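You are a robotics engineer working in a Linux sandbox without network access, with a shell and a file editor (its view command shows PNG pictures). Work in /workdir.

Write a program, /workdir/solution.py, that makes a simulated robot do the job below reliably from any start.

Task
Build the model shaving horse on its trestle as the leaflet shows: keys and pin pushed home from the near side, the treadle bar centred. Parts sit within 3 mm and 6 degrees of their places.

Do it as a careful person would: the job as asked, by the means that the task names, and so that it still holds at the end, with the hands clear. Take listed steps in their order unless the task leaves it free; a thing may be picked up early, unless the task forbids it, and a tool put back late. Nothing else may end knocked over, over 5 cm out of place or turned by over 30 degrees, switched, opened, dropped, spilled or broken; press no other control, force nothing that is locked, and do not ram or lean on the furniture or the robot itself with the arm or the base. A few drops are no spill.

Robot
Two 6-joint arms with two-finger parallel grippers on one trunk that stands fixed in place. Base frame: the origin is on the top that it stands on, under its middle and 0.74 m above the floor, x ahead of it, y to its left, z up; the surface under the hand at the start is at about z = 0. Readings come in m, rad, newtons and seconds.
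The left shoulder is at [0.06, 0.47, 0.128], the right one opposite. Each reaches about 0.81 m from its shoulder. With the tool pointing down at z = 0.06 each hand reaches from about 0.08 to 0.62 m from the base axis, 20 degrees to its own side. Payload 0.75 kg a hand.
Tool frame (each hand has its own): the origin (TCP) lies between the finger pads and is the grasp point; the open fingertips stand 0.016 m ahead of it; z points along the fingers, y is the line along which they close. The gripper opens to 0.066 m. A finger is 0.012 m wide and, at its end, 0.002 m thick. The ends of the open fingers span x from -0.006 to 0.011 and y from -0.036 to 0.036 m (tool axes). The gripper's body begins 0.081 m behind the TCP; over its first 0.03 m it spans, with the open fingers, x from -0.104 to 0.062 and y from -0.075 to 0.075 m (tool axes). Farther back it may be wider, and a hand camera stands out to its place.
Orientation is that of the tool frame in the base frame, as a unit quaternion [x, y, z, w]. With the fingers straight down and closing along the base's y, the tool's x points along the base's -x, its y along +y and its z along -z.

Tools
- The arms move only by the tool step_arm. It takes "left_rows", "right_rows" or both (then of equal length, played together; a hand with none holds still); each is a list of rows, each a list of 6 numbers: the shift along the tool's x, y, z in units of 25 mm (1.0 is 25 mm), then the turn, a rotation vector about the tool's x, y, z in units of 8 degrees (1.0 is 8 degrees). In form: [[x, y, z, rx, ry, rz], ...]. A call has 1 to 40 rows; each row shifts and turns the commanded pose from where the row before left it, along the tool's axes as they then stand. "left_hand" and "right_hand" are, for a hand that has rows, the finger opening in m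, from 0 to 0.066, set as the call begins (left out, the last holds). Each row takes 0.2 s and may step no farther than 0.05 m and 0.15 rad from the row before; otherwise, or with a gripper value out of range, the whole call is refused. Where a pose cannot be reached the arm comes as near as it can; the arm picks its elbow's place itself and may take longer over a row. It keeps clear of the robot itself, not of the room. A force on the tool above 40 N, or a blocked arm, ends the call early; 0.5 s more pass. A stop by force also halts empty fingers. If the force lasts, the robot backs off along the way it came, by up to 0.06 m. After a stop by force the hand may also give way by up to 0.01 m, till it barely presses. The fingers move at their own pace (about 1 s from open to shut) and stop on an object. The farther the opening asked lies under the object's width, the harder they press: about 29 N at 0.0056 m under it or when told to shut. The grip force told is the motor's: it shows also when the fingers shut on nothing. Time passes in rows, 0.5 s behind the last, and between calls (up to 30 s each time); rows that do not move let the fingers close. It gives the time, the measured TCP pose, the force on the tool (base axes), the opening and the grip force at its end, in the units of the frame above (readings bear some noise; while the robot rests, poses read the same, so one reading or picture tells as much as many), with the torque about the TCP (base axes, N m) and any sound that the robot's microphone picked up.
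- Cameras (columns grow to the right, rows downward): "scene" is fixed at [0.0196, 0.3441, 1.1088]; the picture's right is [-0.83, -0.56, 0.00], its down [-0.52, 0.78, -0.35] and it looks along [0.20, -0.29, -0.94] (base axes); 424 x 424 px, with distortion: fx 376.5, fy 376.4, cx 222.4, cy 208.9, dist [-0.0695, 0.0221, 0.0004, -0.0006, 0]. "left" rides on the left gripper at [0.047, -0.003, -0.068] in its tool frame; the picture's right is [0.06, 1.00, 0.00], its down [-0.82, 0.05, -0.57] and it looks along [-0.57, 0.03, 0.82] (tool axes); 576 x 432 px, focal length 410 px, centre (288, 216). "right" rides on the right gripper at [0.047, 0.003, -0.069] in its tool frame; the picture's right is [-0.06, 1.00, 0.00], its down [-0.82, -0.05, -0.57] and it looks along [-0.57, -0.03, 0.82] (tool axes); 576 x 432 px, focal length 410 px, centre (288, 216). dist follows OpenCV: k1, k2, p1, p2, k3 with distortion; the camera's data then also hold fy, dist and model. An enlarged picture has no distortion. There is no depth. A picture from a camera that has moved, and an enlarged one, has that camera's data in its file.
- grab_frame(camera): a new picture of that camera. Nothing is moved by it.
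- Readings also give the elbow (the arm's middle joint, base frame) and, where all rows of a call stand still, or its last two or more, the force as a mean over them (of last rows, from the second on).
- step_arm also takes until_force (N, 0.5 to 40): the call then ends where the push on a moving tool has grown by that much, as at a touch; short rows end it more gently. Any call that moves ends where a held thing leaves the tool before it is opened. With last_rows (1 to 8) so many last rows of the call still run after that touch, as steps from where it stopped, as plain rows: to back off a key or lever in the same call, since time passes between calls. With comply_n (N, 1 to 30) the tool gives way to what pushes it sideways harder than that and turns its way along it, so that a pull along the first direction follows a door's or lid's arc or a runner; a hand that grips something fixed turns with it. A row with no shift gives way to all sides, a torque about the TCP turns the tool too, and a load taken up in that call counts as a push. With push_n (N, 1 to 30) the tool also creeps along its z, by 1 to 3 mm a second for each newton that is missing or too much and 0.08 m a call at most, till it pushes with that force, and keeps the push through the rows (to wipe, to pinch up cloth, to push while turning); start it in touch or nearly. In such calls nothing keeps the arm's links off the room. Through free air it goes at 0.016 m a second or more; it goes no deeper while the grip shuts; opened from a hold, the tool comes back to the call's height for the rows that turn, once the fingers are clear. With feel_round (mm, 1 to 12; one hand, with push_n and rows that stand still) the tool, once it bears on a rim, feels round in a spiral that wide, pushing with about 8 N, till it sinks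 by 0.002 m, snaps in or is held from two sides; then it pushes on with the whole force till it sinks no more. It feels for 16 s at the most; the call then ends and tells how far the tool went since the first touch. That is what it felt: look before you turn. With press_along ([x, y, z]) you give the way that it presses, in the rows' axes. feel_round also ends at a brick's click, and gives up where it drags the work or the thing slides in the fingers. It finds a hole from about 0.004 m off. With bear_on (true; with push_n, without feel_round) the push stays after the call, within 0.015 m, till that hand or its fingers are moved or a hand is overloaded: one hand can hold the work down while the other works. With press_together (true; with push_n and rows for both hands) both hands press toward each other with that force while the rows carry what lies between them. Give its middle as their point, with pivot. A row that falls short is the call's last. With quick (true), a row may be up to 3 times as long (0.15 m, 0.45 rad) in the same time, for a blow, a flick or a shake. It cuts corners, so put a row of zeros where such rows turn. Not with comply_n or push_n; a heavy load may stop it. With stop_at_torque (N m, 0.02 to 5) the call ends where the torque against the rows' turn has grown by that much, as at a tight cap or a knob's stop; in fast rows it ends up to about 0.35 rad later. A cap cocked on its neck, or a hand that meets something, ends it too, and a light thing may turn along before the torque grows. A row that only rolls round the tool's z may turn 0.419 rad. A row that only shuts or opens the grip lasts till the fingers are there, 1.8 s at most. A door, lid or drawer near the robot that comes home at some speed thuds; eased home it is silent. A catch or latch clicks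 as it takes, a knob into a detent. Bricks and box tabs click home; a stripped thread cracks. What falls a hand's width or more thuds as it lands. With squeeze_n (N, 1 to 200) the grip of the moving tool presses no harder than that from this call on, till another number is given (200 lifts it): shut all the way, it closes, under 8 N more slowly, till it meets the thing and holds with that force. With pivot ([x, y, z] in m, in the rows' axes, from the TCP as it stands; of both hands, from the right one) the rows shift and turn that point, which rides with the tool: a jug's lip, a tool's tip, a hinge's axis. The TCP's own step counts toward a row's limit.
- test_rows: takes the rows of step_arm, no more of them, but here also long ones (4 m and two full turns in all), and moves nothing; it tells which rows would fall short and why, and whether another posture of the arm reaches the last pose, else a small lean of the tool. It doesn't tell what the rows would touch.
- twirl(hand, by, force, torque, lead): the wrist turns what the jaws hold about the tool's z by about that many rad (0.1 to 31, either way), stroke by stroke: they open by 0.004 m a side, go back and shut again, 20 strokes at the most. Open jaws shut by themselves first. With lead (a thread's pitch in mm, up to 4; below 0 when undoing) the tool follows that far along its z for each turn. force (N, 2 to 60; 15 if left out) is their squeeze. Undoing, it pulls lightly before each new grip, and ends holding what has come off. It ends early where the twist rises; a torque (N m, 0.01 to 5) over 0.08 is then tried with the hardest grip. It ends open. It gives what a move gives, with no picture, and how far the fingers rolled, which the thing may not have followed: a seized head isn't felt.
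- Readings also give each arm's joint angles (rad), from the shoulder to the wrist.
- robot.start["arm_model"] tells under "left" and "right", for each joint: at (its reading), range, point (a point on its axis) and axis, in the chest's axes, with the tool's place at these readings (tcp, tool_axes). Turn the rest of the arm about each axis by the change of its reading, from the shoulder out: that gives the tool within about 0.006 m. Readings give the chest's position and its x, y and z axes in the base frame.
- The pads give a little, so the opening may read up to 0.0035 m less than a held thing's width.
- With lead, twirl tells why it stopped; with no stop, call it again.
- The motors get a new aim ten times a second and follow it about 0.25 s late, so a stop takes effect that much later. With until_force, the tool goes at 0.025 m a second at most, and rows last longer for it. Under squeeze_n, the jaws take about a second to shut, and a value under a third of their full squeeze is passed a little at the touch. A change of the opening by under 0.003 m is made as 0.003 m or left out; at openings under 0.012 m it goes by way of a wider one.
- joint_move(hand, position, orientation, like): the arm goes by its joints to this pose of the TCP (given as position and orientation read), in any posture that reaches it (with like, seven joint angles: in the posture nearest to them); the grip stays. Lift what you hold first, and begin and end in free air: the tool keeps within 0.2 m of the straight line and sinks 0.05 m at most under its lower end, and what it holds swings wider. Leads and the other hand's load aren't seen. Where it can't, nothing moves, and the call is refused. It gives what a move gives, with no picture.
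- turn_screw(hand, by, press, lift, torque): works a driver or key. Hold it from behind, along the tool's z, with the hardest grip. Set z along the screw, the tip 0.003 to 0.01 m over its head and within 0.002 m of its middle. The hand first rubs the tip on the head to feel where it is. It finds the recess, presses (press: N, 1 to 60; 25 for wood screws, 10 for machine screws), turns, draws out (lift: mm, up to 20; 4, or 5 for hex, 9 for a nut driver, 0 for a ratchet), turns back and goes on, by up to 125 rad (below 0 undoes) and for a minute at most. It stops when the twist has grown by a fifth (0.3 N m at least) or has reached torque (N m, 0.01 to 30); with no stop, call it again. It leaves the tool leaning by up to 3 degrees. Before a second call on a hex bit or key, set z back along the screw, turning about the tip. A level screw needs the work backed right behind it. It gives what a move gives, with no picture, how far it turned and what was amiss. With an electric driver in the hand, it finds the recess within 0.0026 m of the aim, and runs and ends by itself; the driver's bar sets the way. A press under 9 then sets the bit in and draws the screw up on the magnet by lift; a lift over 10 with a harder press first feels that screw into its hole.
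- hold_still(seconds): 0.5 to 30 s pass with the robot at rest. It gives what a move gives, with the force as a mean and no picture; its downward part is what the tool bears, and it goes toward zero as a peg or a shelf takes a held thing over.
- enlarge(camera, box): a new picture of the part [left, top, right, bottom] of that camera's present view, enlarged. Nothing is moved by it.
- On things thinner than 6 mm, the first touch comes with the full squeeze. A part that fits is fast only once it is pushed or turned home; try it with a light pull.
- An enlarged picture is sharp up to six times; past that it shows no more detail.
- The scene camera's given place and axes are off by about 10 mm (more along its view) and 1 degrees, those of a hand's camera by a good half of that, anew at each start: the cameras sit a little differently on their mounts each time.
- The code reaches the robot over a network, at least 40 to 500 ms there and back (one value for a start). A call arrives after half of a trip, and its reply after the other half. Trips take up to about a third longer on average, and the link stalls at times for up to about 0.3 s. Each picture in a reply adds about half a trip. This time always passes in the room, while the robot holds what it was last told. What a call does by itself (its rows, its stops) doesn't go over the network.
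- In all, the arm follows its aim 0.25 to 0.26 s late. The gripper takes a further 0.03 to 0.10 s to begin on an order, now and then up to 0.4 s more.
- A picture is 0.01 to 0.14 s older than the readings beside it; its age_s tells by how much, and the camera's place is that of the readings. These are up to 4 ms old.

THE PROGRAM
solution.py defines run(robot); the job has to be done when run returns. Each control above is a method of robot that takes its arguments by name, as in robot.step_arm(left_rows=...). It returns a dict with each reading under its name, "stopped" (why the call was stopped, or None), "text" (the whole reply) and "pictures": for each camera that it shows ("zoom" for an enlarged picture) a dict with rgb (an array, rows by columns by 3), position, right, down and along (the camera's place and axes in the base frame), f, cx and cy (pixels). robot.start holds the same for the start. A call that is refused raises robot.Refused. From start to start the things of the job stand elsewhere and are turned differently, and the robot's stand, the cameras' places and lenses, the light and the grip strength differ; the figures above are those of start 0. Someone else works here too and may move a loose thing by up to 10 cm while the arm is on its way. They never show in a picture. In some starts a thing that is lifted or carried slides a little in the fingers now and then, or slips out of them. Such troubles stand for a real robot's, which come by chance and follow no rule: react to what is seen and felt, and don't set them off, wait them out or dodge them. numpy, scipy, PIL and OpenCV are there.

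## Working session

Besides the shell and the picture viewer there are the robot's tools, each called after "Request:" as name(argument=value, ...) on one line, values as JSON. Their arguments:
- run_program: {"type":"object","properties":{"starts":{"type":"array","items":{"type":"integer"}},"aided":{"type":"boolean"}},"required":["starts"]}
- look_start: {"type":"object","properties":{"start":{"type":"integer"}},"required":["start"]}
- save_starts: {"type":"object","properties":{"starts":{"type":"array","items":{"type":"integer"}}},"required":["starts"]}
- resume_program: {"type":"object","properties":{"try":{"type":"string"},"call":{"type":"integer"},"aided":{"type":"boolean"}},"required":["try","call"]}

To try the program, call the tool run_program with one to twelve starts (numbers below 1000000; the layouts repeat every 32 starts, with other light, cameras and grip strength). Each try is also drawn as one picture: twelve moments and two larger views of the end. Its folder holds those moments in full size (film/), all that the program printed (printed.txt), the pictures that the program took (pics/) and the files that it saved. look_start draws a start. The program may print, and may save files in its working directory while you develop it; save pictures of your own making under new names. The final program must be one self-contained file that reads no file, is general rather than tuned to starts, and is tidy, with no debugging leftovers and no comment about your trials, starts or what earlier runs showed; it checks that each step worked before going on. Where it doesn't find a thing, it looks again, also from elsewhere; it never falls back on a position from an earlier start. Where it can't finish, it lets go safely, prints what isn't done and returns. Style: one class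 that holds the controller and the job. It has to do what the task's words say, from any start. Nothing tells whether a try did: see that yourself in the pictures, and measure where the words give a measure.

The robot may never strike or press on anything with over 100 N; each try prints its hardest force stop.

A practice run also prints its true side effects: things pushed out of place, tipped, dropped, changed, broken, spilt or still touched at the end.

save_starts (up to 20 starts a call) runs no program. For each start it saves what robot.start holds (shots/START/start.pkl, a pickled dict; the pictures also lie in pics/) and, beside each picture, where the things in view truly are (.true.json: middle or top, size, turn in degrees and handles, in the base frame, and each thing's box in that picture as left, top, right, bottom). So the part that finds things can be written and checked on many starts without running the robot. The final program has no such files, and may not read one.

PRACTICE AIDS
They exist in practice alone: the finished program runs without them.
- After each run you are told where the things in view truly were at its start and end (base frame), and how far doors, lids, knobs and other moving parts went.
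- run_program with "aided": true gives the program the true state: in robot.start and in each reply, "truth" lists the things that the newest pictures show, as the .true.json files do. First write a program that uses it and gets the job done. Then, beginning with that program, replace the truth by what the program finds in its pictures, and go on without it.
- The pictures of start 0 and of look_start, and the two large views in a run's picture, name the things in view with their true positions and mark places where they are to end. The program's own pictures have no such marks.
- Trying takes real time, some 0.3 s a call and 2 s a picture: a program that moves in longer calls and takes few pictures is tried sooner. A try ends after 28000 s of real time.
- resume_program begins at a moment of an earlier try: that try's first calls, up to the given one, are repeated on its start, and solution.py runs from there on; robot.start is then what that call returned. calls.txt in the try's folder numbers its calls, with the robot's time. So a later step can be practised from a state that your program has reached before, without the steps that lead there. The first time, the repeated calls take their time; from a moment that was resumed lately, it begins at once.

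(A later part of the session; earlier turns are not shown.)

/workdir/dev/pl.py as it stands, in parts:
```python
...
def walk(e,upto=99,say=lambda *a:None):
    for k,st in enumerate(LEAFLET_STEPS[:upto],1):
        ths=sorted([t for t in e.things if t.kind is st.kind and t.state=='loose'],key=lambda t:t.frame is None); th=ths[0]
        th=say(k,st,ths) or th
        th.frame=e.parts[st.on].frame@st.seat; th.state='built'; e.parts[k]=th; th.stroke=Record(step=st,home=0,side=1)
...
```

```bash
cd /workdir && ls runs/044_start241 | head -40; cat dev/hook.py; W=220 ./lg 044_start241 1340 99999 | tail -40
```

```text
calls.txt
film
film.png
log.txt
mouth105.pkl
mouth170.pkl
mouth572.pkl
moves.pkl
ov
pics
printed.txt
solution.py
start.pkl
state1110.pkl
state1131.pkl
state1186.pkl
state1217.pkl
state1237.pkl
state1316.pkl
state1333.pkl
state1352.pkl
state162.pkl
state232.pkl
state304.pkl
state336.pkl
state424.pkl
state443.pkl
state477.pkl
state547.pkl
state566.pkl
state667.pkl
state754.pkl
state816.pkl
state866.pkl
state899.pkl
state959.pkl
state97.pkl
state999.pkl
truth1110.pkl
truth1131.pkl
"""Dev harness: logs, saves overlays and checkpoints around the real solution code."""
import sys,os,io,glob,time,pickle,traceback
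import numpy as np
def error(s,t,truth,G):
    d=truth['things'] if isinstance(truth,dict) else truth
    T=[x for x in d if x['name']=='model trestle']
    if not T: return None
    a=np.radians(T[0]['yaw']); R=np.array([[np.cos(a),np.sin(a),0],[-np.sin(a),np.cos(a),0],[0,0,1]]); c=np.array(T[0]['centre'])*[1,1,0]
    est=G['place'](G['inverse'](s.trestle.frame)@t.frame,t.kind.model.middle)
    if abs((G['yaw_of'](s.trestle.frame)-a+np.pi)%(2*np.pi)-np.pi)>1.5: R=R*np.array([[-1],[-1],[1]])
    e=min((est-R@(np.array(x['centre'])-c) for x in d if t.kind.name.split()[-1] in x['name']),key=np.linalg.norm,default=None)
    return None if e is None else e*1000
def versus(s,t,truth,G):
    e=error(s,t,truth,G); return '' if e is None else f' ERR {e}'
def install(G,opts):
    B=G['HorseBuilder']; cv2=G['cv2']; MM=.001; DEG=np.pi/180
    np.set_printoptions(precision=1,suppress=True,linewidth=200)
    S=type('S',(),dict(n=opts.get('n0',0),t0=time.time(),depth=0,log=None,truth=[],k=0,last=None,views=0))
    def P(*a):
        if S.log is None: S.log=open('log.txt','w')
        print(f'[{S.n} {time.time()-S.t0:.0f}s]'+' '*S.depth,*a,file=S.log); S.log.flush()
    class Spy:
        def __init__(s,r): s._r=r; s.start=r.start; s.Refused=r.Refused
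        def __getattr__(s,n):
            def f(**k):
                if time.time()-S.t0>opts.get('tmax',2400) or os.path.exists('/tmp/kill'): raise KeyboardInterrupt
                try: r=getattr(s._r,n)(**k); S.n+=1
                except s.Refused as e: S.n+=1; P('REFUSED',n,str(e)[:200]); raise
                if r.get('truth'): S.truth=r['truth']
                if r.get('stopped'): P('STOP',r['stopped'])
                for l in r.get('text','').split('\n'):
                    if any(w in l for w in('reach','leant','sound','heard','microphone')): P('TEXT',l[:220])
                return r
            return f
    def overlay(view,items,others=()):
        im=view.rgb.copy()
        for i,(m,f) in enumerate(items):
            e=G['visible_edges'](view,m,f,[x for j,x in enumerate(items) if j!=i]+list(others),pitch=3)
            q=np.round(e.pixels).astype(int); im[q[:,1],q[:,0]]=(0,255,255) if i==len(items)-1 else (255,0,255)
        return im
    bf=G['best_fit']
    def best_fit(views,bodies,others=(),*a,**k):
        r=bf(views,bodies,others,*a,**k); S.last=r; S.args=(views,bodies,others); return r
    G['best_fit']=best_fit
    def shot(name):
        r=S.last; views,bodies,others=S.args; os.makedirs('ov',exist_ok=True); S.k+=1
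        ims=[overlay(G['changed'](v,frame=G['moved'](v.frame,*v.freedoms)),[(b.model,v.creep@f if b.held else f) for b,f in zip(bodies,r.frames)],others) for v in views]
        h=max(i.shape[0] for i in ims); ims=[np.pad(i,((0,h-i.shape[0]),(0,0),(0,0))) for i in ims]
        cv2.imwrite(f'ov/{S.k:03d}_{name}.jpg',np.concatenate(ims,1)[...,::-1],[1,92]); return f'#{S.k}'
    me=G['mouth_excess']
    def mouth(view,face):
        r=me(view,face); P(f'MOUTH {r/MM:.2f} eye {view.frame[:3,3]} face {face[:3,3]}',shot('mouth'))
        pickle.dump(dict(rgb=view.rgb,frame=view.frame,focal=view.focal,centre=view.centre,size=view.size,face=face,truth=S.truth),open(f'mouth{S.n}.pkl','wb')); return r
    G['mouth_excess']=mouth
    ft=G['fit']
    def fit(views,bodies,others=(),*a,**k):
        r=ft(views,bodies,others,*a,**k); S.lastfit=(r,(views,bodies,others)); return r
    G['fit']=fit
    def fshot(s,t,vs):
        o=s.solids([t]); b=[G['body'](t.kind.model,t.frame,G['freedom'](t.frame[:3,3],1e-5,1e-5))]; r=ft(vs,b,o,spread=0.9)
        S.last=r; S.args=(vs,b,o); return shot('dep')+f' sh {r.share:.2f} hits {r.hits[:,0].round()}'
    def mshot(s,r,p,t,vs):
        if t.state!='held' and r: return None
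        S.last,S.args=S.lastfit; L=S.last
        return f'{shot("all")} sh {L.share:.2f}/{L.shares[-1]:.2f} hits {L.hits[:,-1].round()}{L.hits[:,:-1].sum(1).round()} arm {tw(p[vs[0].arm.name][0],s.tool(vs[0].arm))}'+(f' grip {tw(p[vs[0].arm.name][1],vs[0].arm.grip)} creep {np.linalg.norm(G["twist_between"](vs[0].tool,S.args[0][-1].creep@vs[0].tool)[:3])/MM:.1f}' if vs[0].arm.load else '')
    def tw(a,b): t=G['twist_between'](a,b); return f'{t[:3]/MM}{t[3:]/DEG}'
    def brief(x):
        if hasattr(x,'drawn'): return x.name[0].upper()
        if hasattr(x,'state'): return f'{x.kind.name}:{x.state}'+('' if x.frame is None else f'@{x.frame[:3,3]*100}')
        if isinstance(x,(int,float,str,np.floating)): return f'{x:.4g}' if not isinstance(x,str) else x
        return ''
    def wrap(name,after=None,enter=False):
        f=getattr(B,name)
        def g(self,*a,**k):
            if enter: P('>',name,*[b for b in map(brief,a) if b])
            pre={x.name:(self.tool(x),getattr(x,'grip',None)) for x in self.arms}
            S.depth+=enter; t=time.time()
            try: r=f(self,*a,**k)
            finally: S.depth-=enter
            m=after(self,r,pre,*a) if after else ''
            if m is not None: P('<' if enter else '-',name,r if isinstance(r,(bool,np.bool_)) else '',m,f'({time.time()-t:.0f}s)' if time.time()-t>6 else '')
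            return r
        setattr(B,name,g)
    for n in('explore','search','inspect','pick','put_down','insert','release','build'): wrap(n,enter=True)
    wrap('check',lambda s,r,p,t,*a:f'{brief(t)} depth {t.depth/MM:.1f}')
    for n in('pinch','examine','drag'): wrap(n,enter=True)
    wrap('plan_drag',lambda s,r,p,t:f'{brief(r.arm)} cost {r.cost:.1f} shift {r.shift*100} at {(t.frame@r.tool)[:3,3]*100} z {(t.frame@r.tool)[:3,2]}')
    wrap('find_trestle',lambda s,r,p:f'{shot("tre")} sh {S.last.share:.2f} {s.trestle.frame[:2,3]*100} {G["yaw_of"](s.trestle.frame)/DEG:.1f}')
    wrap('squeeze',lambda s,r,p,a:f'gap {a.gap/MM:.1f}')
    wrap('find_depth',lambda s,r,p,t,vs:f'{fshot(s,t,vs)} depth {t.depth/MM:.1f}')
    wrap('find',lambda s,r,p,t,*v:brief(t)); wrap('well_held',lambda s,r,p,a,*x:None if r and G['gap_between'](G['inverse'](a.grip),a.planned)[0]<.003 else tw(a.planned,G['inverse'](a.grip)))
    wrap('travel',lambda s,r,p,a,*x:None if r else brief(a))
    wrap('watch',lambda s,r,p,a,*x:None if r else brief(a))
    wrap('look_on',lambda s,r,p,a,t,f,ps:'NONE' if r is None else f'eyes '+' '.join(str(((G["tool_at"](s.other(a).chain,q)@s.other(a).mount)[:3,3]-f)*100) for q in r.stands))
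    wrap('learn_arms',lambda s,r,p,*a:f'{s.trestle.frame[:2,3]*100} {G["yaw_of"](s.trestle.frame)/DEG:.1f}')
    wrap('find_walls',lambda s,r,p,*a:f'{s.walls*100}')
    wrap('locate',lambda s,r,p,t,v,f:f'{shot("loc")} sh {r.share:.2f} col {r.colour:.2f} m {r.merit:.0f} d {tw(f,r.frames[0])} arm {tw(v.tool,G["moved"](v.tool,*r.view.freedoms))}')
    wrap('fit_grip',lambda s,r,p,a,v,*x:None if r[1]<0.1 and S.last.share>.5 else f'sh {S.last.share:.2f} gain {r[1]:.2f} gap {a.gap*1000:.1f} {tw(a.grip,r[0])}'+shot("grip"))
    wrap('measure',mshot)
    wrap('glide',lambda s,r,p,a,t,*x:f'{brief(a)} by {(t[:3,3]-p[a.name][0][:3,3])/MM} left {tw(s.tool(a),t)}')
    wrap('wiggle',lambda s,r,p,a,t,*x:f'{brief(a)} r {x[1]/MM:.1f} left {tw(s.tool(a),t)}')
    wrap('approach',lambda s,r,p,a,t,*x:f'{brief(a)} left {tw(s.tool(a),t)}')
    def prog(s,r,p,t):
        w=s.on_way(t.stroke,r[0]); K=s.trestle.frame[:3,:3].T
        return f'depth {r[0]/MM:.1f} off {K@(G["place"](t.frame,t.kind.tip)-G["place"](w,t.kind.tip))/MM} ang {K@G["twist_between"](w,t.frame)[3:]/DEG}{versus(s,t,S.truth,G)}'
    wrap('progress',prog)
    def plan(s,r,p,t,*a):
        if not np.isfinite(r.cost): return brief(t)+' NONE'
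        T=t.frame@r.grip.tools[0]
        return f'{brief(t)} {brief(r.arm)} cost {r.cost:.1f} at {r.grip.tools[0][:3,3]/MM} z {T[:3,2]} w {r.grip.widths[0]/MM:.0f} '+(f'side {r.stroke.side} end {r.stroke.end/MM:.0f}' if r.stroke else 'relay')
    wrap('plan',plan); wrap('plan_onward',plan)
    fo=B.follow; S.moves=[]; num=os.getcwd().split('start')[-1]; num=int(num) if num.isdigit() else 0; S.rng=np.random.default_rng(num); S.drops=opts.get('ndrop',3)*(num in opts.get('drop',()))
    def follow(self,arm,postures,*a,**k):
        j0=arm.joints
        if arm.load and sys._getframe(1).f_code.co_name=='travel' and S.drops and S.rng.random()<opts.get('pdrop',0.12):
            S.drops-=1; n=S.rng.integers(1,len(postures)+1); fo(self,arm,postures[:n],None,0)
            P('FORCED DROP',arm.load.kind.name,(self.tool(arm)@arm.grip)[:3,3]*100); fo(self,arm,[],0.066,3); fo(self,arm,[],0.0,8); return False
        r=fo(self,arm,postures,*a,**k)
        S.moves.append(dict(n=S.n,arm=arm.name,by=sys._getframe(1).f_code.co_name,j0=j0,j=arm.joints,aim=arm.aim,way=arm.way,cmd=arm.aim-self.lag(arm,arm.aim),slack=arm.slack,load=arm.load.kind.name if arm.load else '',depth=getattr(arm.load,'depth',0),stop=not r,path=np.array(postures)[-6:]))
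        return r
    B.follow=follow
    kinds={k.name:k for k in G['KIT']}
    class Pk(pickle.Pickler):
        def persistent_id(s,o):
            if isinstance(o,G['Record']) and hasattr(o,'rests'): return o.name
    class Un(pickle.Unpickler):
        def persistent_load(s,n): return kinds[n]
    def dump(name):
        f=getattr(B,name)
        def g(self,*a):
            strip=lambda x: G['changed'](x,tone=None) if hasattr(x,'tone') else [strip(y) for y in x] if isinstance(x,list) else x
            os.makedirs('cor',exist_ok=True)
            Pk(open(f'cor/{S.n:04d}_{name}.pkl','wb')).dump(({k:v for k,v in vars(self).items() if k!='robot'},[strip(x) for x in a],S.truth))
            return f(self,*a)
        setattr(B,name,g)
    if opts.get('cor'): dump('measure'); dump('locate')
    fl=B.find_leaflet
    def find_leaflet(self,views):
        self.robot.hold_still(seconds=0.5); d={k:v for k,v in vars(self).items() if k!='robot'}
        Pk(open('views.pkl','wb')).dump((d,[G['changed'](v,tone=None) for v in views],S.truth)); return fl(self,views)
    B.find_leaflet=find_leaflet
    adv=B.advance
    def advance(self,number):
        step=G['LEAFLET_STEPS'][number-1]
        S.n0=S.n; self.robot.hold_still(seconds=0.5)
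        if S.truth: pickle.dump(S.truth,open(f'truth{S.n}.pkl','wb'))
        Pk(open(f'state{S.n}.pkl','wb')).dump({k:v for k,v in vars(self).items() if k!='robot'}); P('=== checkpoint',S.n,step.kind.name)
        if os.path.exists('/tmp/stop') or number>opts.get('upto',99) or sum(t.failures for t in self.things)>opts.get('fails',5): raise KeyboardInterrupt
        return adv(self,number)
    B.advance=advance
    def run(robot):
        spy=Spy(robot); os.environ['OMP_NUM_THREADS']='1'; cv2.setNumThreads(1)
        try:
            if opts.get('state'):
                e=B.__new__(B); vars(e).update(Un(open(opts['state'],'rb')).load()); e.robot=spy
                pics=Un(open(os.path.dirname(opts['state'])+'/start.pkl','rb')).load(); spy.start=pics
                pickle.dump(pics,open('start.pkl','wb'))
                B.explore=lambda s:True
                for t in e.things: t.pinches=getattr(t,'pinches',0); t.not_at=getattr(t,'not_at',[])
                for a in e.arms: a.troubles=getattr(a,'troubles',[])
                if 'built' in vars(e):
                    old=vars(e).pop('built'); e.trestle.state='built'; e.parts=old+[None]*(13-len(old))
                    for t in old[1:]: t.stroke=G['Record'](side=1,home=0,end=0.0); t.depth=0.0
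                for t,st in zip(e.parts[1:],G['LEAFLET_STEPS']):
                    if t is not None and getattr(t,'stroke',None): t.stroke.step=st
            else:
                pickle.dump(robot.start,open('start.pkl','wb')); e=B(spy)
            if 'main' in opts: opts['main'](e,P,S)
            else: e.run()
        except KeyboardInterrupt: P('stopped')
        except Exception: P(traceback.format_exc()); print('CRASH')
        P('END'); pickle.dump(S.moves,open('moves.pkl','wb'))
    G['run']=run; G['Un']=Un; S.G=G
1385 < build (53s)
1385 > build 9
1385 < build 
1385 > build 10
1385 < build 
1385 > build 11
1385 < build 
1385 > build 12
1385 < build 
1385 > examine key:started@[38.7 12.7 16.1]
1391 find_depth #225 sh 0.80 [63.] depth 1.6 
1391 < examine (7s)
1391 depth 1.6 off [0.1 0. -0.2] ang [-0.4 0.6 -0.5] ERR [-1.7 0.4 -1.7] 
1391 check key:built@[38.6 12.7 16.1] depth 1.6 (7s)
1391 > examine key:started@[37.6 6.7 16.1]
1394 find_depth #226 sh 0.80 [49.] depth 0.2 
1394 < examine 
1394 depth 0.2 off [-0.5 0. -0.4] ang [-0.7 0.5 1.] ERR [-2. 1. -0.9] 
1394 check key:built@[37.7 6.8 16.1] depth 0.2 
1394 > examine pin:started@[36.2 0.9 14.6]
1397 find_depth #227 sh 0.55 [29.] depth 0.9 
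1397 < examine 
1397 depth 0.9 off [0.2 -0. 0.] ang [0.3 0. -0.9] ERR [-0.6 -0.7 -0.] 
1397 check pin:built@[36.2 0.8 14.6] depth 0.9 
1397 > examine treadle bar:started@[36.6 0.9 4.4]
1401 find_depth #228 sh 0.80 [67.] depth 0.4 
1401 < examine 
1401 depth 0.4 off [0. 0. -0.1] ang [-0.4 -0. -0.2] ERR [-0.8 -0.2 -1.] 
1401 check treadle bar:built@[36.6 0.9 4.3] depth 0.4 
1401 > examine key:started@[36.7 0.8 19.3]
1405 find_depth #229 sh 0.69 [58.] depth 0.8 
1405 < examine 
1405 depth 0.8 off [0.6 0. 0.] ang [0.4 0.6 -0.6] ERR [-0.4 0. -0.8] 
1405 check key:built@[36.6 0.7 19.3] depth 0.8 
1405 > examine pad:started@[34. -15.5 12.1]
1408 find_depth #230 sh 0.86 [217.] depth 1.1 
1408 < examine 
1408 depth 1.1 off [-0.3 -0.4 0.] ang [0.1 -0.1 0.1] ERR [-0.1 -1. 0.4] 
1408 check pad:built@[33.9 -15.4 12.2] depth 1.1 
1410 END
```

```bash
cd /workdir && ./mk.sh
python3 - <<'EOF'
import ast,re,collections
src=open('solution.py').read(); t=ast.parse(src)
names=collections.Counter(re.findall(r'[A-Za-z_]\w*',src))
for n in ast.walk(t):
    if isinstance(n,(ast.FunctionDef,ast.ClassDef)) and names[n.name]<2: print('unused def',n.name)
for n in t.body:
    if isinstance(n,ast.Assign):
        for x in ast.walk(n):
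            if isinstance(x,ast.Name) and isinstance(x.ctx,ast.Store) and names[x.id]<2: print('unused const',x.id)
    if isinstance(n,(ast.Import,ast.ImportFrom)):
        for a in n.names:
            if names[(a.asname or a.name).split('.')[0]]<2: print('unused import',a.name)
# unused locals / args
for f in ast.walk(t):
    if isinstance(f,ast.FunctionDef):
        st={x.id for x in ast.walk(f) if isinstance(x,ast.Name) and isinstance(x.ctx,ast.Store)}|{a.arg for a in f.args.args}
        ld={x.id for x in ast.walk(f) if isinstance(x,ast.Name) and isinstance(x.ctx,ast.Load)}
        u=st-ld-{'_'}
        if u: print('unused in',f.name,u)
# attributes stored but never loaded
st={x.attr for x in ast.walk(t) if isinstance(x,ast.Attribute) and isinstance(x.ctx,ast.Store)}|{k.arg for c in ast.walk(t) if isinstance(c,ast.Call) and getattr(c.func,'id','') in('Record','changed') for k in c.keywords if k.arg}
ld={x.attr for x in ast.walk(t) if isinstance(x,ast.Attribute) and isinstance(x.ctx,ast.Load)}
print('attrs never read',st-ld)
L=[len(l) for l in src.split('\n')]
print([ (k,sum(l>k for l in L)) for k in (100,110,120,125,130,135)], len(L), len(src))
print('no docstring:',[f.name for f in ast.walk(t) if isinstance(f,ast.FunctionDef) and not ast.get_docstring(f)])
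EOF
which black autopep8 yapf flake8 pycodestyle ruff; cat src/a_geometry.py src/b_models.py
```

```text
unused def wrap
unused def __init__
unused in sight_trestle {'self'}
attrs never read {'colour'}
[(100, 380), (110, 223), (120, 101), (125, 61), (130, 32), (135, 10)] 2293 128608
no docstring: ['skew', 'turn_vector', 'flat_pose', 'yaw_of', 'wrap', 'unit', 'shifted', 'twist_between', 'turned', 'rectangle', 'circle', 'cut_corners', 'superellipse', 'bounding_planes', 'key_step', 'lens_of', 'in_picture', 'lookup', 'edge_strength', 'moved', 'freedoms_of', 'set_amounts', 'changed', 'grown', 'turned_about_middle', 'resting_freedom', 'lens_freedom', 'read_tool', 'tool_at', 'some_grips', 'opening_for', 'run', 'scores', 'gain', 'free_part', 'joined', '__init__', 'built', 'new_arm', 'take_readings', 'posture', 'other', 'command_for', 'set_fingers', 'balls', 'park', 'heading', 'find_leaflet', 'nearest_arm', 'way_out', 'withdraw', 'depth_of', 'in_place', 'run', 'is_free', 'misses', 'tops', 'held', 'tool_for']
"""Build the model shaving horse on its trestle.

Every part is found by matching its solid model to the hand cameras' pictures.
A held part and the place it goes to are measured in the same picture, so the
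arms' own errors drop out before each fit is made.
"""
import functools
import itertools
from types import SimpleNamespace as Record

import cv2
import numpy as np
from numpy.linalg import inv as inverse, norm as length
from scipy.linalg import block_diag
from scipy.optimize import least_squares
from scipy.spatial import ConvexHull
from scipy.spatial.distance import cdist
from scipy.spatial.transform import Rotation

MM = 0.001
DEG = np.pi / 180
X, Y, Z = np.eye(3)


# ---------------------------------------------------------------- poses

def pose(position=(0, 0, 0), rotation=np.eye(3)):
    """4 x 4 poses from positions and rotation matrices."""
    result = np.zeros(np.broadcast_shapes(np.shape(position)[:-1], rotation.shape[:-2]) + (4, 4))
    result[..., :3, :3], result[..., :3, 3], result[..., 3, 3] = rotation, position, 1
    return result


def skew(v):
    return np.array([[0, -v[2], v[1]], [v[2], 0, -v[0]], [-v[1], v[0], 0]])


def turn(vector):
    """The rotation matrix of a rotation vector."""
    return cv2.Rodrigues(np.asarray(vector, float))[0]


def spin(axis, angles):
    """Rotation matrices about one axis."""
    angles, cross = np.asarray(angles)[..., None, None], skew(axis)
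    return np.eye(3) + np.sin(angles) * cross + (1 - np.cos(angles)) * (cross @ cross)


def turn_vector(rotation):
    return Rotation.from_matrix(rotation).as_rotvec()


def place(frame, points):
    """Points of a frame in outer axes; a stack of frames gives a stack of point sets."""
    origin = frame[:3, 3] if frame.ndim == 2 else frame[..., None, :3, 3]
    return np.asarray(points, float) @ np.swapaxes(frame[..., :3, :3], -1, -2) + origin


def flat_pose(x, y, yaw, z=0.0):
    return pose((x, y, z), spin(Z, yaw))


def yaw_of(frame):
    return np.arctan2(frame[1, 0], frame[0, 0])


def wrap(angle):
    return (angle + np.pi) % (2 * np.pi) - np.pi


def unit(vectors):
    vectors = np.asarray(vectors, float)
    return vectors / (length(vectors, axis=-1, keepdims=True) + 1e-12)


def shifted(frame, shift):
    return pose(frame[..., :3, 3] + shift, frame[..., :3, :3])


def gap_between(a, b):
    """Distance and angle between two poses."""
    twist = twist_between(a, b)
    return length(twist[..., :3], axis=-1), length(twist[..., 3:], axis=-1)


def nudged(frame, twist):
    """The pose moved by a shift and a turn about its own origin, both in outer axes."""
    return pose(frame[:3, 3] + twist[:3], turn(twist[3:]) @ frame[:3, :3])


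def twist_between(start, end):
    turned = turn_vector(end[..., :3, :3] @ np.swapaxes(start[..., :3, :3], -1, -2))
    return np.concatenate([end[..., :3, 3] - start[..., :3, 3], turned], -1)


def turned(axis, degrees):
    return pose(rotation=spin(axis, np.multiply(degrees, DEG)))


def at(x=0.0, y=0.0, z=0.0):
    """A shift given in mm."""
    return pose(np.array([x, y, z]) * MM)


# ---------------------------------------------------------------- solid models (drawn in mm)

def rectangle(width, depth, x=0.0, y=0.0):
    return np.array([[1, 1], [-1, 1], [-1, -1], [1, -1]]) * [width / 2, depth / 2] + [x, y]


def circle(diameter, x=0.0, y=0.0, corners=16):
    angles = np.arange(corners) * 2 * np.pi / corners
    return np.c_[np.cos(angles), np.sin(angles)] * diameter / 2 + [x, y]


def inset(outline, by):
    """A convex, anticlockwise outline with all its sides moved inward."""
    along = unit(np.roll(outline, -1, 0) - outline)
    inward = np.c_[-along[:, 1], along[:, 0]]
    before = np.roll(inward, 1, 0)
    return outline + by * (inward + before) / (1 + np.sum(inward * before, 1))[:, None]


def cut_corners(outline, by):
    return np.stack([outline + by * unit(np.roll(outline, way, 0) - outline) for way in (1, -1)], 1).reshape(-1, 2)


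def superellipse(width, depth, corners=24):
    rim = circle(2, corners=corners).round(9)
    return np.sign(rim) * np.abs(rim) ** 0.6 * [width / 2, depth / 2]


def loft(sections, stuff=None, axis='z'):
    """A piece through (height, outline) sections; with no stuff it is a hole.

    Along y, outlines are drawn in x and z.
    """
    rings = np.array([np.c_[outline, np.full(len(outline), height)] for height, outline in sections]) * MM
    if axis == 'y':
        rings = rings[:, ::-1][:, :, [0, 2, 1]]
    return Record(rings=rings, stuff=stuff)


def prism(outline, low, high, stuff=None, chamfers=(0, 0), axis='z'):
    """A straight piece with chamfered ends; a hole's chamfers widen it."""
    sections = [(low + chamfers[0], outline), (high - chamfers[1], outline)]
    side = 1 if stuff else -1
    if chamfers[0]:
        sections.insert(0, (low, inset(outline, side * chamfers[0])))
    if chamfers[1]:
        sections.append((high, inset(outline, side * chamfers[1])))
    return loft(sections, stuff, axis)


def bore(outline, near, far, sink=0.0):
    """A hole along y, countersunk at its near end."""
    return prism(outline, near, far, None, (sink, 0), 'y')


def piece_edges(piece):
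    """The edges of a piece, as their two ends and the normals of the two faces beside them."""
    rings = piece.rings
    after = np.roll(rings, -1, 1)
    sides = unit(np.cross(after[1:] - rings[:-1], rings[1:] - after[:-1])) * (1 if piece.stuff else -1)
    caps = [np.broadcast_to(way * unit(np.cross(ring, np.roll(ring, -1, 0)).sum(0)), (1,) + ring.shape)
            for way, ring in ((-1, rings[0]), (1, rings[-1]))]
    faces = np.concatenate([caps[0], sides, caps[1]])
    around = np.stack([rings, after, faces[:-1], faces[1:]], 2)
    lengthwise = np.stack([rings[:-1], rings[1:], sides, np.roll(sides, 1, 1)], 2)
    return np.concatenate([around.reshape(-1, 4, 3), lengthwise.reshape(-1, 4, 3)])


def line_starts(piece):
    """Which of a piece's edges begin a new line; a round outline is one line."""
    rings, corners = piece.rings.shape[:2]
    return np.r_[np.tile((np.arange(corners) == 0) | (corners < 10), rings), np.ones((rings - 1) * corners)].astype(int)


def bounding_planes(points):
    equations = ConvexHull(points).equations
    return equations[np.unique(equations.round(5), axis=0, return_index=True)[1]]


def solid(*pieces, spacing=0.6 * MM, steps=1):
    """A model made of convex pieces and holes, with samples along its edges and boxes that cover it in steps."""
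    edges = np.concatenate([piece_edges(piece) for piece in pieces])
    lines = np.cumsum(np.concatenate([line_starts(piece) for piece in pieces]))
    counts = np.maximum(1, length(edges[:, 1] - edges[:, 0], axis=1) // spacing).astype(int)
    share = np.concatenate([(np.arange(n) + 0.5) / n for n in counts])[:, None]
    edges = np.repeat(edges, counts, 0)
    cells, signs = [], []
    for piece in pieces:
        spans = [piece.rings] if piece.stuff else [piece.rings[i:i + 2] for i in range(len(piece.rings) - 1)]
        cells += [bounding_planes(span.reshape(-1, 3)) for span in spans]
        signs += [1.0 if piece.stuff else -1.0] * len(spans)
    corners = np.concatenate([piece.rings.reshape(-1, 3) for piece in pieces if piece.stuff])
    middle = (corners.min(0) + corners.max(0)) / 2
    layers = [piece.rings for piece in pieces if piece.stuff] if steps == 1 else [
        np.linspace(*piece.rings, steps + 1)[k:k + 2] for piece in pieces for k in range(steps)]
    bounds = np.array([[rings.min((0, 1)), rings.max((0, 1))] for rings in layers])
    return Record(pieces=pieces, corners=corners, middle=middle, spacing=spacing, bounds=bounds,
                  stuffs=sorted({piece.stuff for piece in pieces} - {None}),
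                  radius=length(corners - middle, axis=1).max(),
                  points=edges[:, 0] + share * (edges[:, 1] - edges[:, 0]),
                  tangents=unit(edges[:, 1] - edges[:, 0]), normals=edges[:, 2:],
                  sharp=np.sum(edges[:, 2] * edges[:, 3], 1) < np.cos(35 * DEG),
                  rank=np.arange(len(edges)) * 0.6180339887 % 1, lines=np.repeat(lines, counts),
                  planes=np.concatenate(cells), signs=np.array(signs),
                  starts=np.cumsum([0] + [len(cell) for cell in cells[:-1]]))


def thickness(model, frame, eye, points):
    """How much of a model's material lies between the eye and each point."""
    back = inverse(frame)
    eye = place(back, eye)
    rays = place(back, points) - eye
    lengths = length(rays, axis=1)
    rays = rays / lengths[:, None]
    near = length(np.cross(rays, model.middle - eye), axis=1) < model.radius
    result = np.zeros(len(points))
    if near.any():
        slope = (rays[near] @ model.planes[:, :3].T).astype(np.float32)
        slope[slope == 0] = 1e-12
        reach = -(model.planes[:, :3] @ eye + model.planes[:, 3]).astype(np.float32) / slope
        enter = np.maximum.reduceat(np.where(slope < 0, reach, 0), model.starts, 1)
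        leave = np.minimum.reduceat(np.where(slope > 0, reach, 9), model.starts, 1)
        chords = np.minimum(leave, lengths[near, None]) - np.maximum(enter, 0)
        result[near] = np.maximum(chords, 0) @ model.signs
    return result


def covering_balls(model):
    """Balls (x, y, z and radius) that together hold a model."""
    balls = []
    for low, high in model.bounds:
        counts = np.ceil((high - low) / np.clip((high - low).min(), 8 * MM, 0.12 * model.radius + 8 * MM) - 0.01)
        cell = (high - low) / counts
        balls += [[*low + (np.array(index) + 0.5) * cell, length(cell) / 2] for index in np.ndindex(*counts.astype(int))]
    return np.array(balls)


# ---------------------------------------------------------------- the kit

KEY_HOLE = (8.6, 12)


@functools.lru_cache(16)
def fingers(gap, wider=0.0):
    """Both fingers at an opening, in the tool frame, with the middle of their ends on its z."""
    half = gap / MM / 2
    return solid(*[loft([(-45, rectangle(40.6 + wider, 19.5, -0.9, side * (half + 12.8))),
                         (16, rectangle(10 + wider, 1.4, 0, side * (half + 0.7)))], 'dark') for side in (-1, 1)])


def tenon(low, high, key_height, stuff):
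    """A tenon with a bevelled top and the hole for its key."""
    shaft = rectangle(17.9, 14)
    return (loft([(low, shaft), (high - 2, shaft), (high, rectangle(14.2, 12.6))], stuff),
            bore(rectangle(*KEY_HOLE, 0, key_height), -7, 7, 0.9))


def slot(span, x, low, high):
    """A slot for the lever, with ends that are bevelled at the top."""
    return loft([(low, rectangle(span, 14.4, x)), (high - 2, rectangle(span, 14.4, x)), (high, rectangle(span + 4, 14.4, x))])


def kind(name, *pieces, lies=(), same=(), alike=(), mark=None, tip=(0, 0, 0), grips=(), retreat=40, holds=(), floor=0.0,
         **options):
    """A kind of thing.

    lies: turns that lay it down in the ways it can rest; same: turns that leave it unchanged;
    alike: turns that nearly do; mark: a point, and an axis to view it along, that tells those apart;
    tip: the point that meets its hole or peg; grips: point, closing axis, width and cost of each place to take it;
    retreat: from how far back a hand comes for it; holds and floor: the names of the things that may rest on it, and at what height.
    """
    model = solid(*pieces, **options)
    rests = []
    for lying in lies or [np.eye(4)]:
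        corners = place(lying, model.corners)
        rests.append(shifted(lying, -np.r_[place(lying, model.middle)[:2], corners[:, 2].min()]))
    return Record(name=name, model=model, stuff=pieces[0].stuff, rests=rests, same=np.array([np.eye(4), *same]),
                  alike=np.array([np.eye(4), *alike]), mark=mark, tip=np.multiply(tip, MM), grips=grips, holds=holds, floor=floor * MM,
                  retreat=at(z=-retreat), balls=covering_balls(model) if grips else None)


UPRIGHT, HALF_TURN = np.eye(4), turned(Z, 180)
ROLLS = turned(Y, np.arange(15, 360, 15))
ON_A_SIDE = [turned(Y, 90), turned(X, 90)]
KEY_SLOPE = turned(X, -5)

TRESTLE = kind(
    'trestle', prism(rectangle(409, 129.5), 1, 16.7, 'walnut'),
    *[loft([(16.7, circle(11.6, a * 184.7, b * 44.7)), (85.5, circle(14.2, a * 161.3, b * 17.2))], 'maple')
      for a in (-1, 1) for b in (-1, 1)],
    prism(rectangle(376, 48.2, -2.6), 85.5, 106.8, 'maple'),
    *[prism(rectangle(span, 14.5, x), 85.5, 106.8) for x, span in ((-155, 18.6), (-95, 18.6), (-27.8, 42))],
    *[prism(circle(7.7, x), 106.8, 128.2, 'walnut', (0, 1.4)) for x in (116, 144)], alike=[HALF_TURN], spacing=1.0 * MM)
LEAFLET = kind('leaflet', loft([(0, rectangle(420, 193)), (265, rectangle(420, 3, 0, 56))], 'paper'),
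               spacing=2.0 * MM, steps=20)
BLOCK = kind('slotted block', prism(rectangle(180, 70), 0, 24, 'walnut', (0, 1.5)),
             *[prism(rectangle(span, 15.5, x), 8, 24) for x, span in ((-60, 19.5), (0, 19.5), (60, 27.5))],
             alike=[HALF_TURN], holds=['lever'], floor=8, spacing=1.0 * MM)
PIN_REST = kind('pin rest', *[prism(rectangle(200, 8, 0, y), 0, 12, 'maple') for y in (-16, 16)],
                *[prism(rectangle(8, 24, x), 0, 8, 'maple') for x in (-94, 94)],
                holds=['pin', 'treadle bar', 'key'], floor=11, spacing=1.0 * MM)
RISER = kind(
    'riser', prism(rectangle(17.9, 14.1), 0, 16, 'cherry'), prism(rectangle(29.9, 41.9), 16, 45.6, 'cherry'),
    *tenon(45.6, 90, 71.4, 'cherry'), lies=[UPRIGHT, *ON_A_SIDE], alike=[HALF_TURN], mark=((0, 0, 71.4), Y),
    grips=[((0, 0, 78), Y, 14, 0), ((0, 0, 78), X, 18, 0), ((0, 0, 35), X, 30, 0.1), ((0, 0, 35), Y, 42, 0.1)])
BRIDGE = kind(
    'bridge', prism(cut_corners(rectangle(220, 43.6), 1.4), 0.5, 19.7, 'maple'),
    *[prism(rectangle(18.5, 14.4, x), 0.5, 19.7) for x in (-85, -25)], slot(31, 35, 0.5, 19.7),
    bore(circle(8.4, 35, 10), -21.8, -7.2, 1.4), bore(circle(8.4, 35, 10), 7.2, 21.8),
    lies=[UPRIGHT, turned(X, 90)], alike=[HALF_TURN], tip=(-55, 0, 0),
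    grips=[((-45, 0, 10), Y, 44, 0), ((-20, 0, 10), Y, 44, 0.8), ((0, 0, 10), Y, 44, 1.5)])
LEVER = kind(
    'lever', loft([(0, rectangle(15.5, 14)), (4, rectangle(25.3, 14)), (149, rectangle(25.3, 14))], 'maple'),
    *tenon(149, 195, 176.3, 'maple'), bore(circle(8.4, 0, 128), -7, 7, 1.4), bore(circle(9.3, 0, 25.2), -7, 7, 1.4),
    lies=[UPRIGHT, *ON_A_SIDE], alike=[HALF_TURN], mark=((0, 0, 176.3), Y),
    grips=[((0, 0, 172), Y, 14, 0), ((0, 0, 172), X, 18, 0.2)])
HEAD = kind(
    'head', prism(np.array([(33, 14), (17, 24), (-33, 24), (-33, -24), (17, -24), (33, -14)]), 0, 22, 'walnut', (2, 2)),
    prism(rectangle(18.6, 14.4, -13.2), 0, 22), alike=[HALF_TURN], tip=(-13, 0, 0), grips=[((-4, 0, 11), Y, 48, 0)])
SEAT = kind('seat', prism(superellipse(58, 92), 0, 14, 'cherry', (2, 2)),
            *[prism(circle(8.4, x), 0, 14) for x in (-14, 14)], same=[HALF_TURN], grips=[((0, 0, 7), X, 58, 0)])
PAD = kind('pad', prism(superellipse(54, 84), 0, 15, 'leather', (3.5, 3.5)),
           same=[HALF_TURN], grips=[((0, 0, 7.5), X, 54, 0)])
KEY = kind('key', loft([(-28, rectangle(7.9, 14.6)), (28, rectangle(7.9, 4.8))], 'walnut', 'y'),
           lies=[KEY_SLOPE, turned(Y, 90)], same=[turned(Y, 180)], alike=[HALF_TURN],
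           mark=((0, 0, 0), X), tip=(0, 28, 0),
           grips=[((0, -22, 0), X, 8, 0), ((0, -14, 0), X, 8, 0.5), ((0, -26, 0), X, 8, 2), ((0, -20, 0), Z, 13, 0.8),
                  ((0, 0, 0), Y, 56, 5)])
PIN = kind('pin', prism(circle(14), -36.5, -19.5, 'brass', (1.6, 0), 'y'),
           loft([(-19.5, circle(7.9)), (30.2, circle(7.9)), (36.5, circle(3.4))], 'brass', 'y'),
           same=ROLLS, alike=[HALF_TURN], tip=(0, 36, 0), grips=[((0, -30, 0), X, 14, 0), ((0, -8, 0), X, 8, 0.5)])
BAR = kind('treadle bar', prism(circle(8.9), -60, 60, 'walnut', (1.5, 1.5), 'y'),
           same=[*ROLLS, HALF_TURN, *(HALF_TURN @ ROLLS)], grips=[((0, y, 0), X, 9, 0) for y in (-54, -20, 20, 54)], retreat=26)
KIT = (TRESTLE, LEAFLET, BRIDGE, BLOCK, PIN_REST, LEVER, SEAT, HEAD, PAD, RISER, RISER, BAR, PIN, KEY, KEY, KEY)
SLENDER = [each.name for each in (BLOCK, PIN_REST, BAR, PIN, KEY)]


def look_alikes(kind, frame):
    """A resting thing's pose and, if there is one, another in which it would look nearly the same."""
    frames = frame @ kind.alike
    if kind is KEY:
        frames[1] = frames[1] @ turned(X, -10 * round(frame[2, 2]))
    return frames


def step(kind, on, seat, way, gate, borne, watched, home, catch, rise=0.0, pauses=(), play=(0.4, 0.3, 0.3, 0.4, 0.4, 0.4),
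         pivot=None):
    """A step of the leaflet: a part goes to its seat on an earlier step's part (0 is the trestle), along a way.

    Depths are distances from the seat. The part meets its hole at the gate, stays up by itself from the depth borne
    on, is looked at where its tip is at the depth watched, is in its place from the depth home on, and may be taken
    anew at the pauses. It enters higher by the rise, is caught by the bevels if its tip is no farther off than the
    catch, along x and across that, and sits with a play, in mm and degrees, about its middle or a pivot.
    """
    return Record(kind=kind, on=on, seat=seat, way=way, level=way[2] == 0, gate=gate * MM, borne=borne * MM,
                  watched=watched * MM, home=home * MM, catch=np.repeat(catch, [1, 2]) * MM, rise=rise * MM,
                  ends=np.multiply([0, *pauses], MM), play=np.multiply(play, np.repeat([MM, DEG], 3)),
                  pivot=pose(kind.model.middle) if pivot is None else pivot)


def key_step(on, height, rise):
    return step(KEY, on, at(0, 1, height) @ KEY_SLOPE, Y, 36, 16, 36, 1.8, (1, 2.2), rise, (9, 15), play=(0.4, 1.5, 0.5, 1, 2, 1.5))


# Till the first key holds its tail down, the bridge hangs forward and tilts the risers with it.
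LEAFLET_STEPS = (
    *[step(RISER, 0, at(x, 0, 90.8), -Z, 16, 8, 25, 2.8, (1.2, 1.2), play=(0.7, 0.3, 0.4, 0.4, 1.2, 0.5)) for x in (-155, -95)],
    step(BRIDGE, 0, at(-70, 0, 136.4), -Z, 44.2, 34, 25, 7, (2, 1.2), play=(1.2, 0.4, 0.7, 0.6, 1.8, 0.4)),
    key_step(1, 70.3, 5), key_step(2, 70.3, 3.5),
    step(LEVER, 0, at(-34.6, 0, 18.2), -Z, 138, 120, 114, 2.8, (2.8, 1.1), play=(1.2, 0.3, 0.7, 0.3, 2.5, 0.6), pivot=at(z=128)),
    step(PIN, 3, at(35, -3.6, 10), Y, 54.7, 30, 55, 2, (1.8, 1.8), pauses=(12, 26), play=(0.3, 1, 0.3, 0.5, 0, 0.5)),
    step(BAR, 6, at(0, 0, 25.2), Y, 67, 46, 7, 1.8, (1.4, 1.4), pauses=(10, 20, 31, 41), play=(0.3, 1.5, 0.4, 2, 0, 2)),
    step(HEAD, 6, at(13.2, 0, 149), -Z, 46, 36, 30, 2.8, (2, 1.1), play=(0.4, 0.3, 0.4, 0.7, 1, 1)), key_step(6, 175.3, 3.5),
    step(SEAT, 0, at(130, 0, 106.8), -Z, 21.5, 14, 15, 2.2, (1.4, 1.4)),
    step(PAD, 0, at(130, 0, 120.8), -Z, 7.5, 4, 8, 2.2, (1.4, 1.4)))which: no black in (/usr/local/sbin:/usr/local/bin:/usr/sbin:/usr/bin:/sbin:/bin)
which: no autopep8 in (/usr/local/sbin:/usr/local/bin:/usr/sbin:/usr/bin:/sbin:/bin)
which: no yapf in (/usr/local/sbin:/usr/local/bin:/usr/sbin:/usr/bin:/sbin:/bin)
which: no flake8 in (/usr/local/sbin:/usr/local/bin:/usr/sbin:/usr/bin:/sbin:/bin)
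which: no pycodestyle in (/usr/local/sbin:/usr/local/bin:/usr/sbin:/usr/bin:/sbin:/bin)
which: no ruff in (/usr/local/sbin:/usr/local/bin:/usr/sbin:/usr/bin:/sbin:/bin)
```

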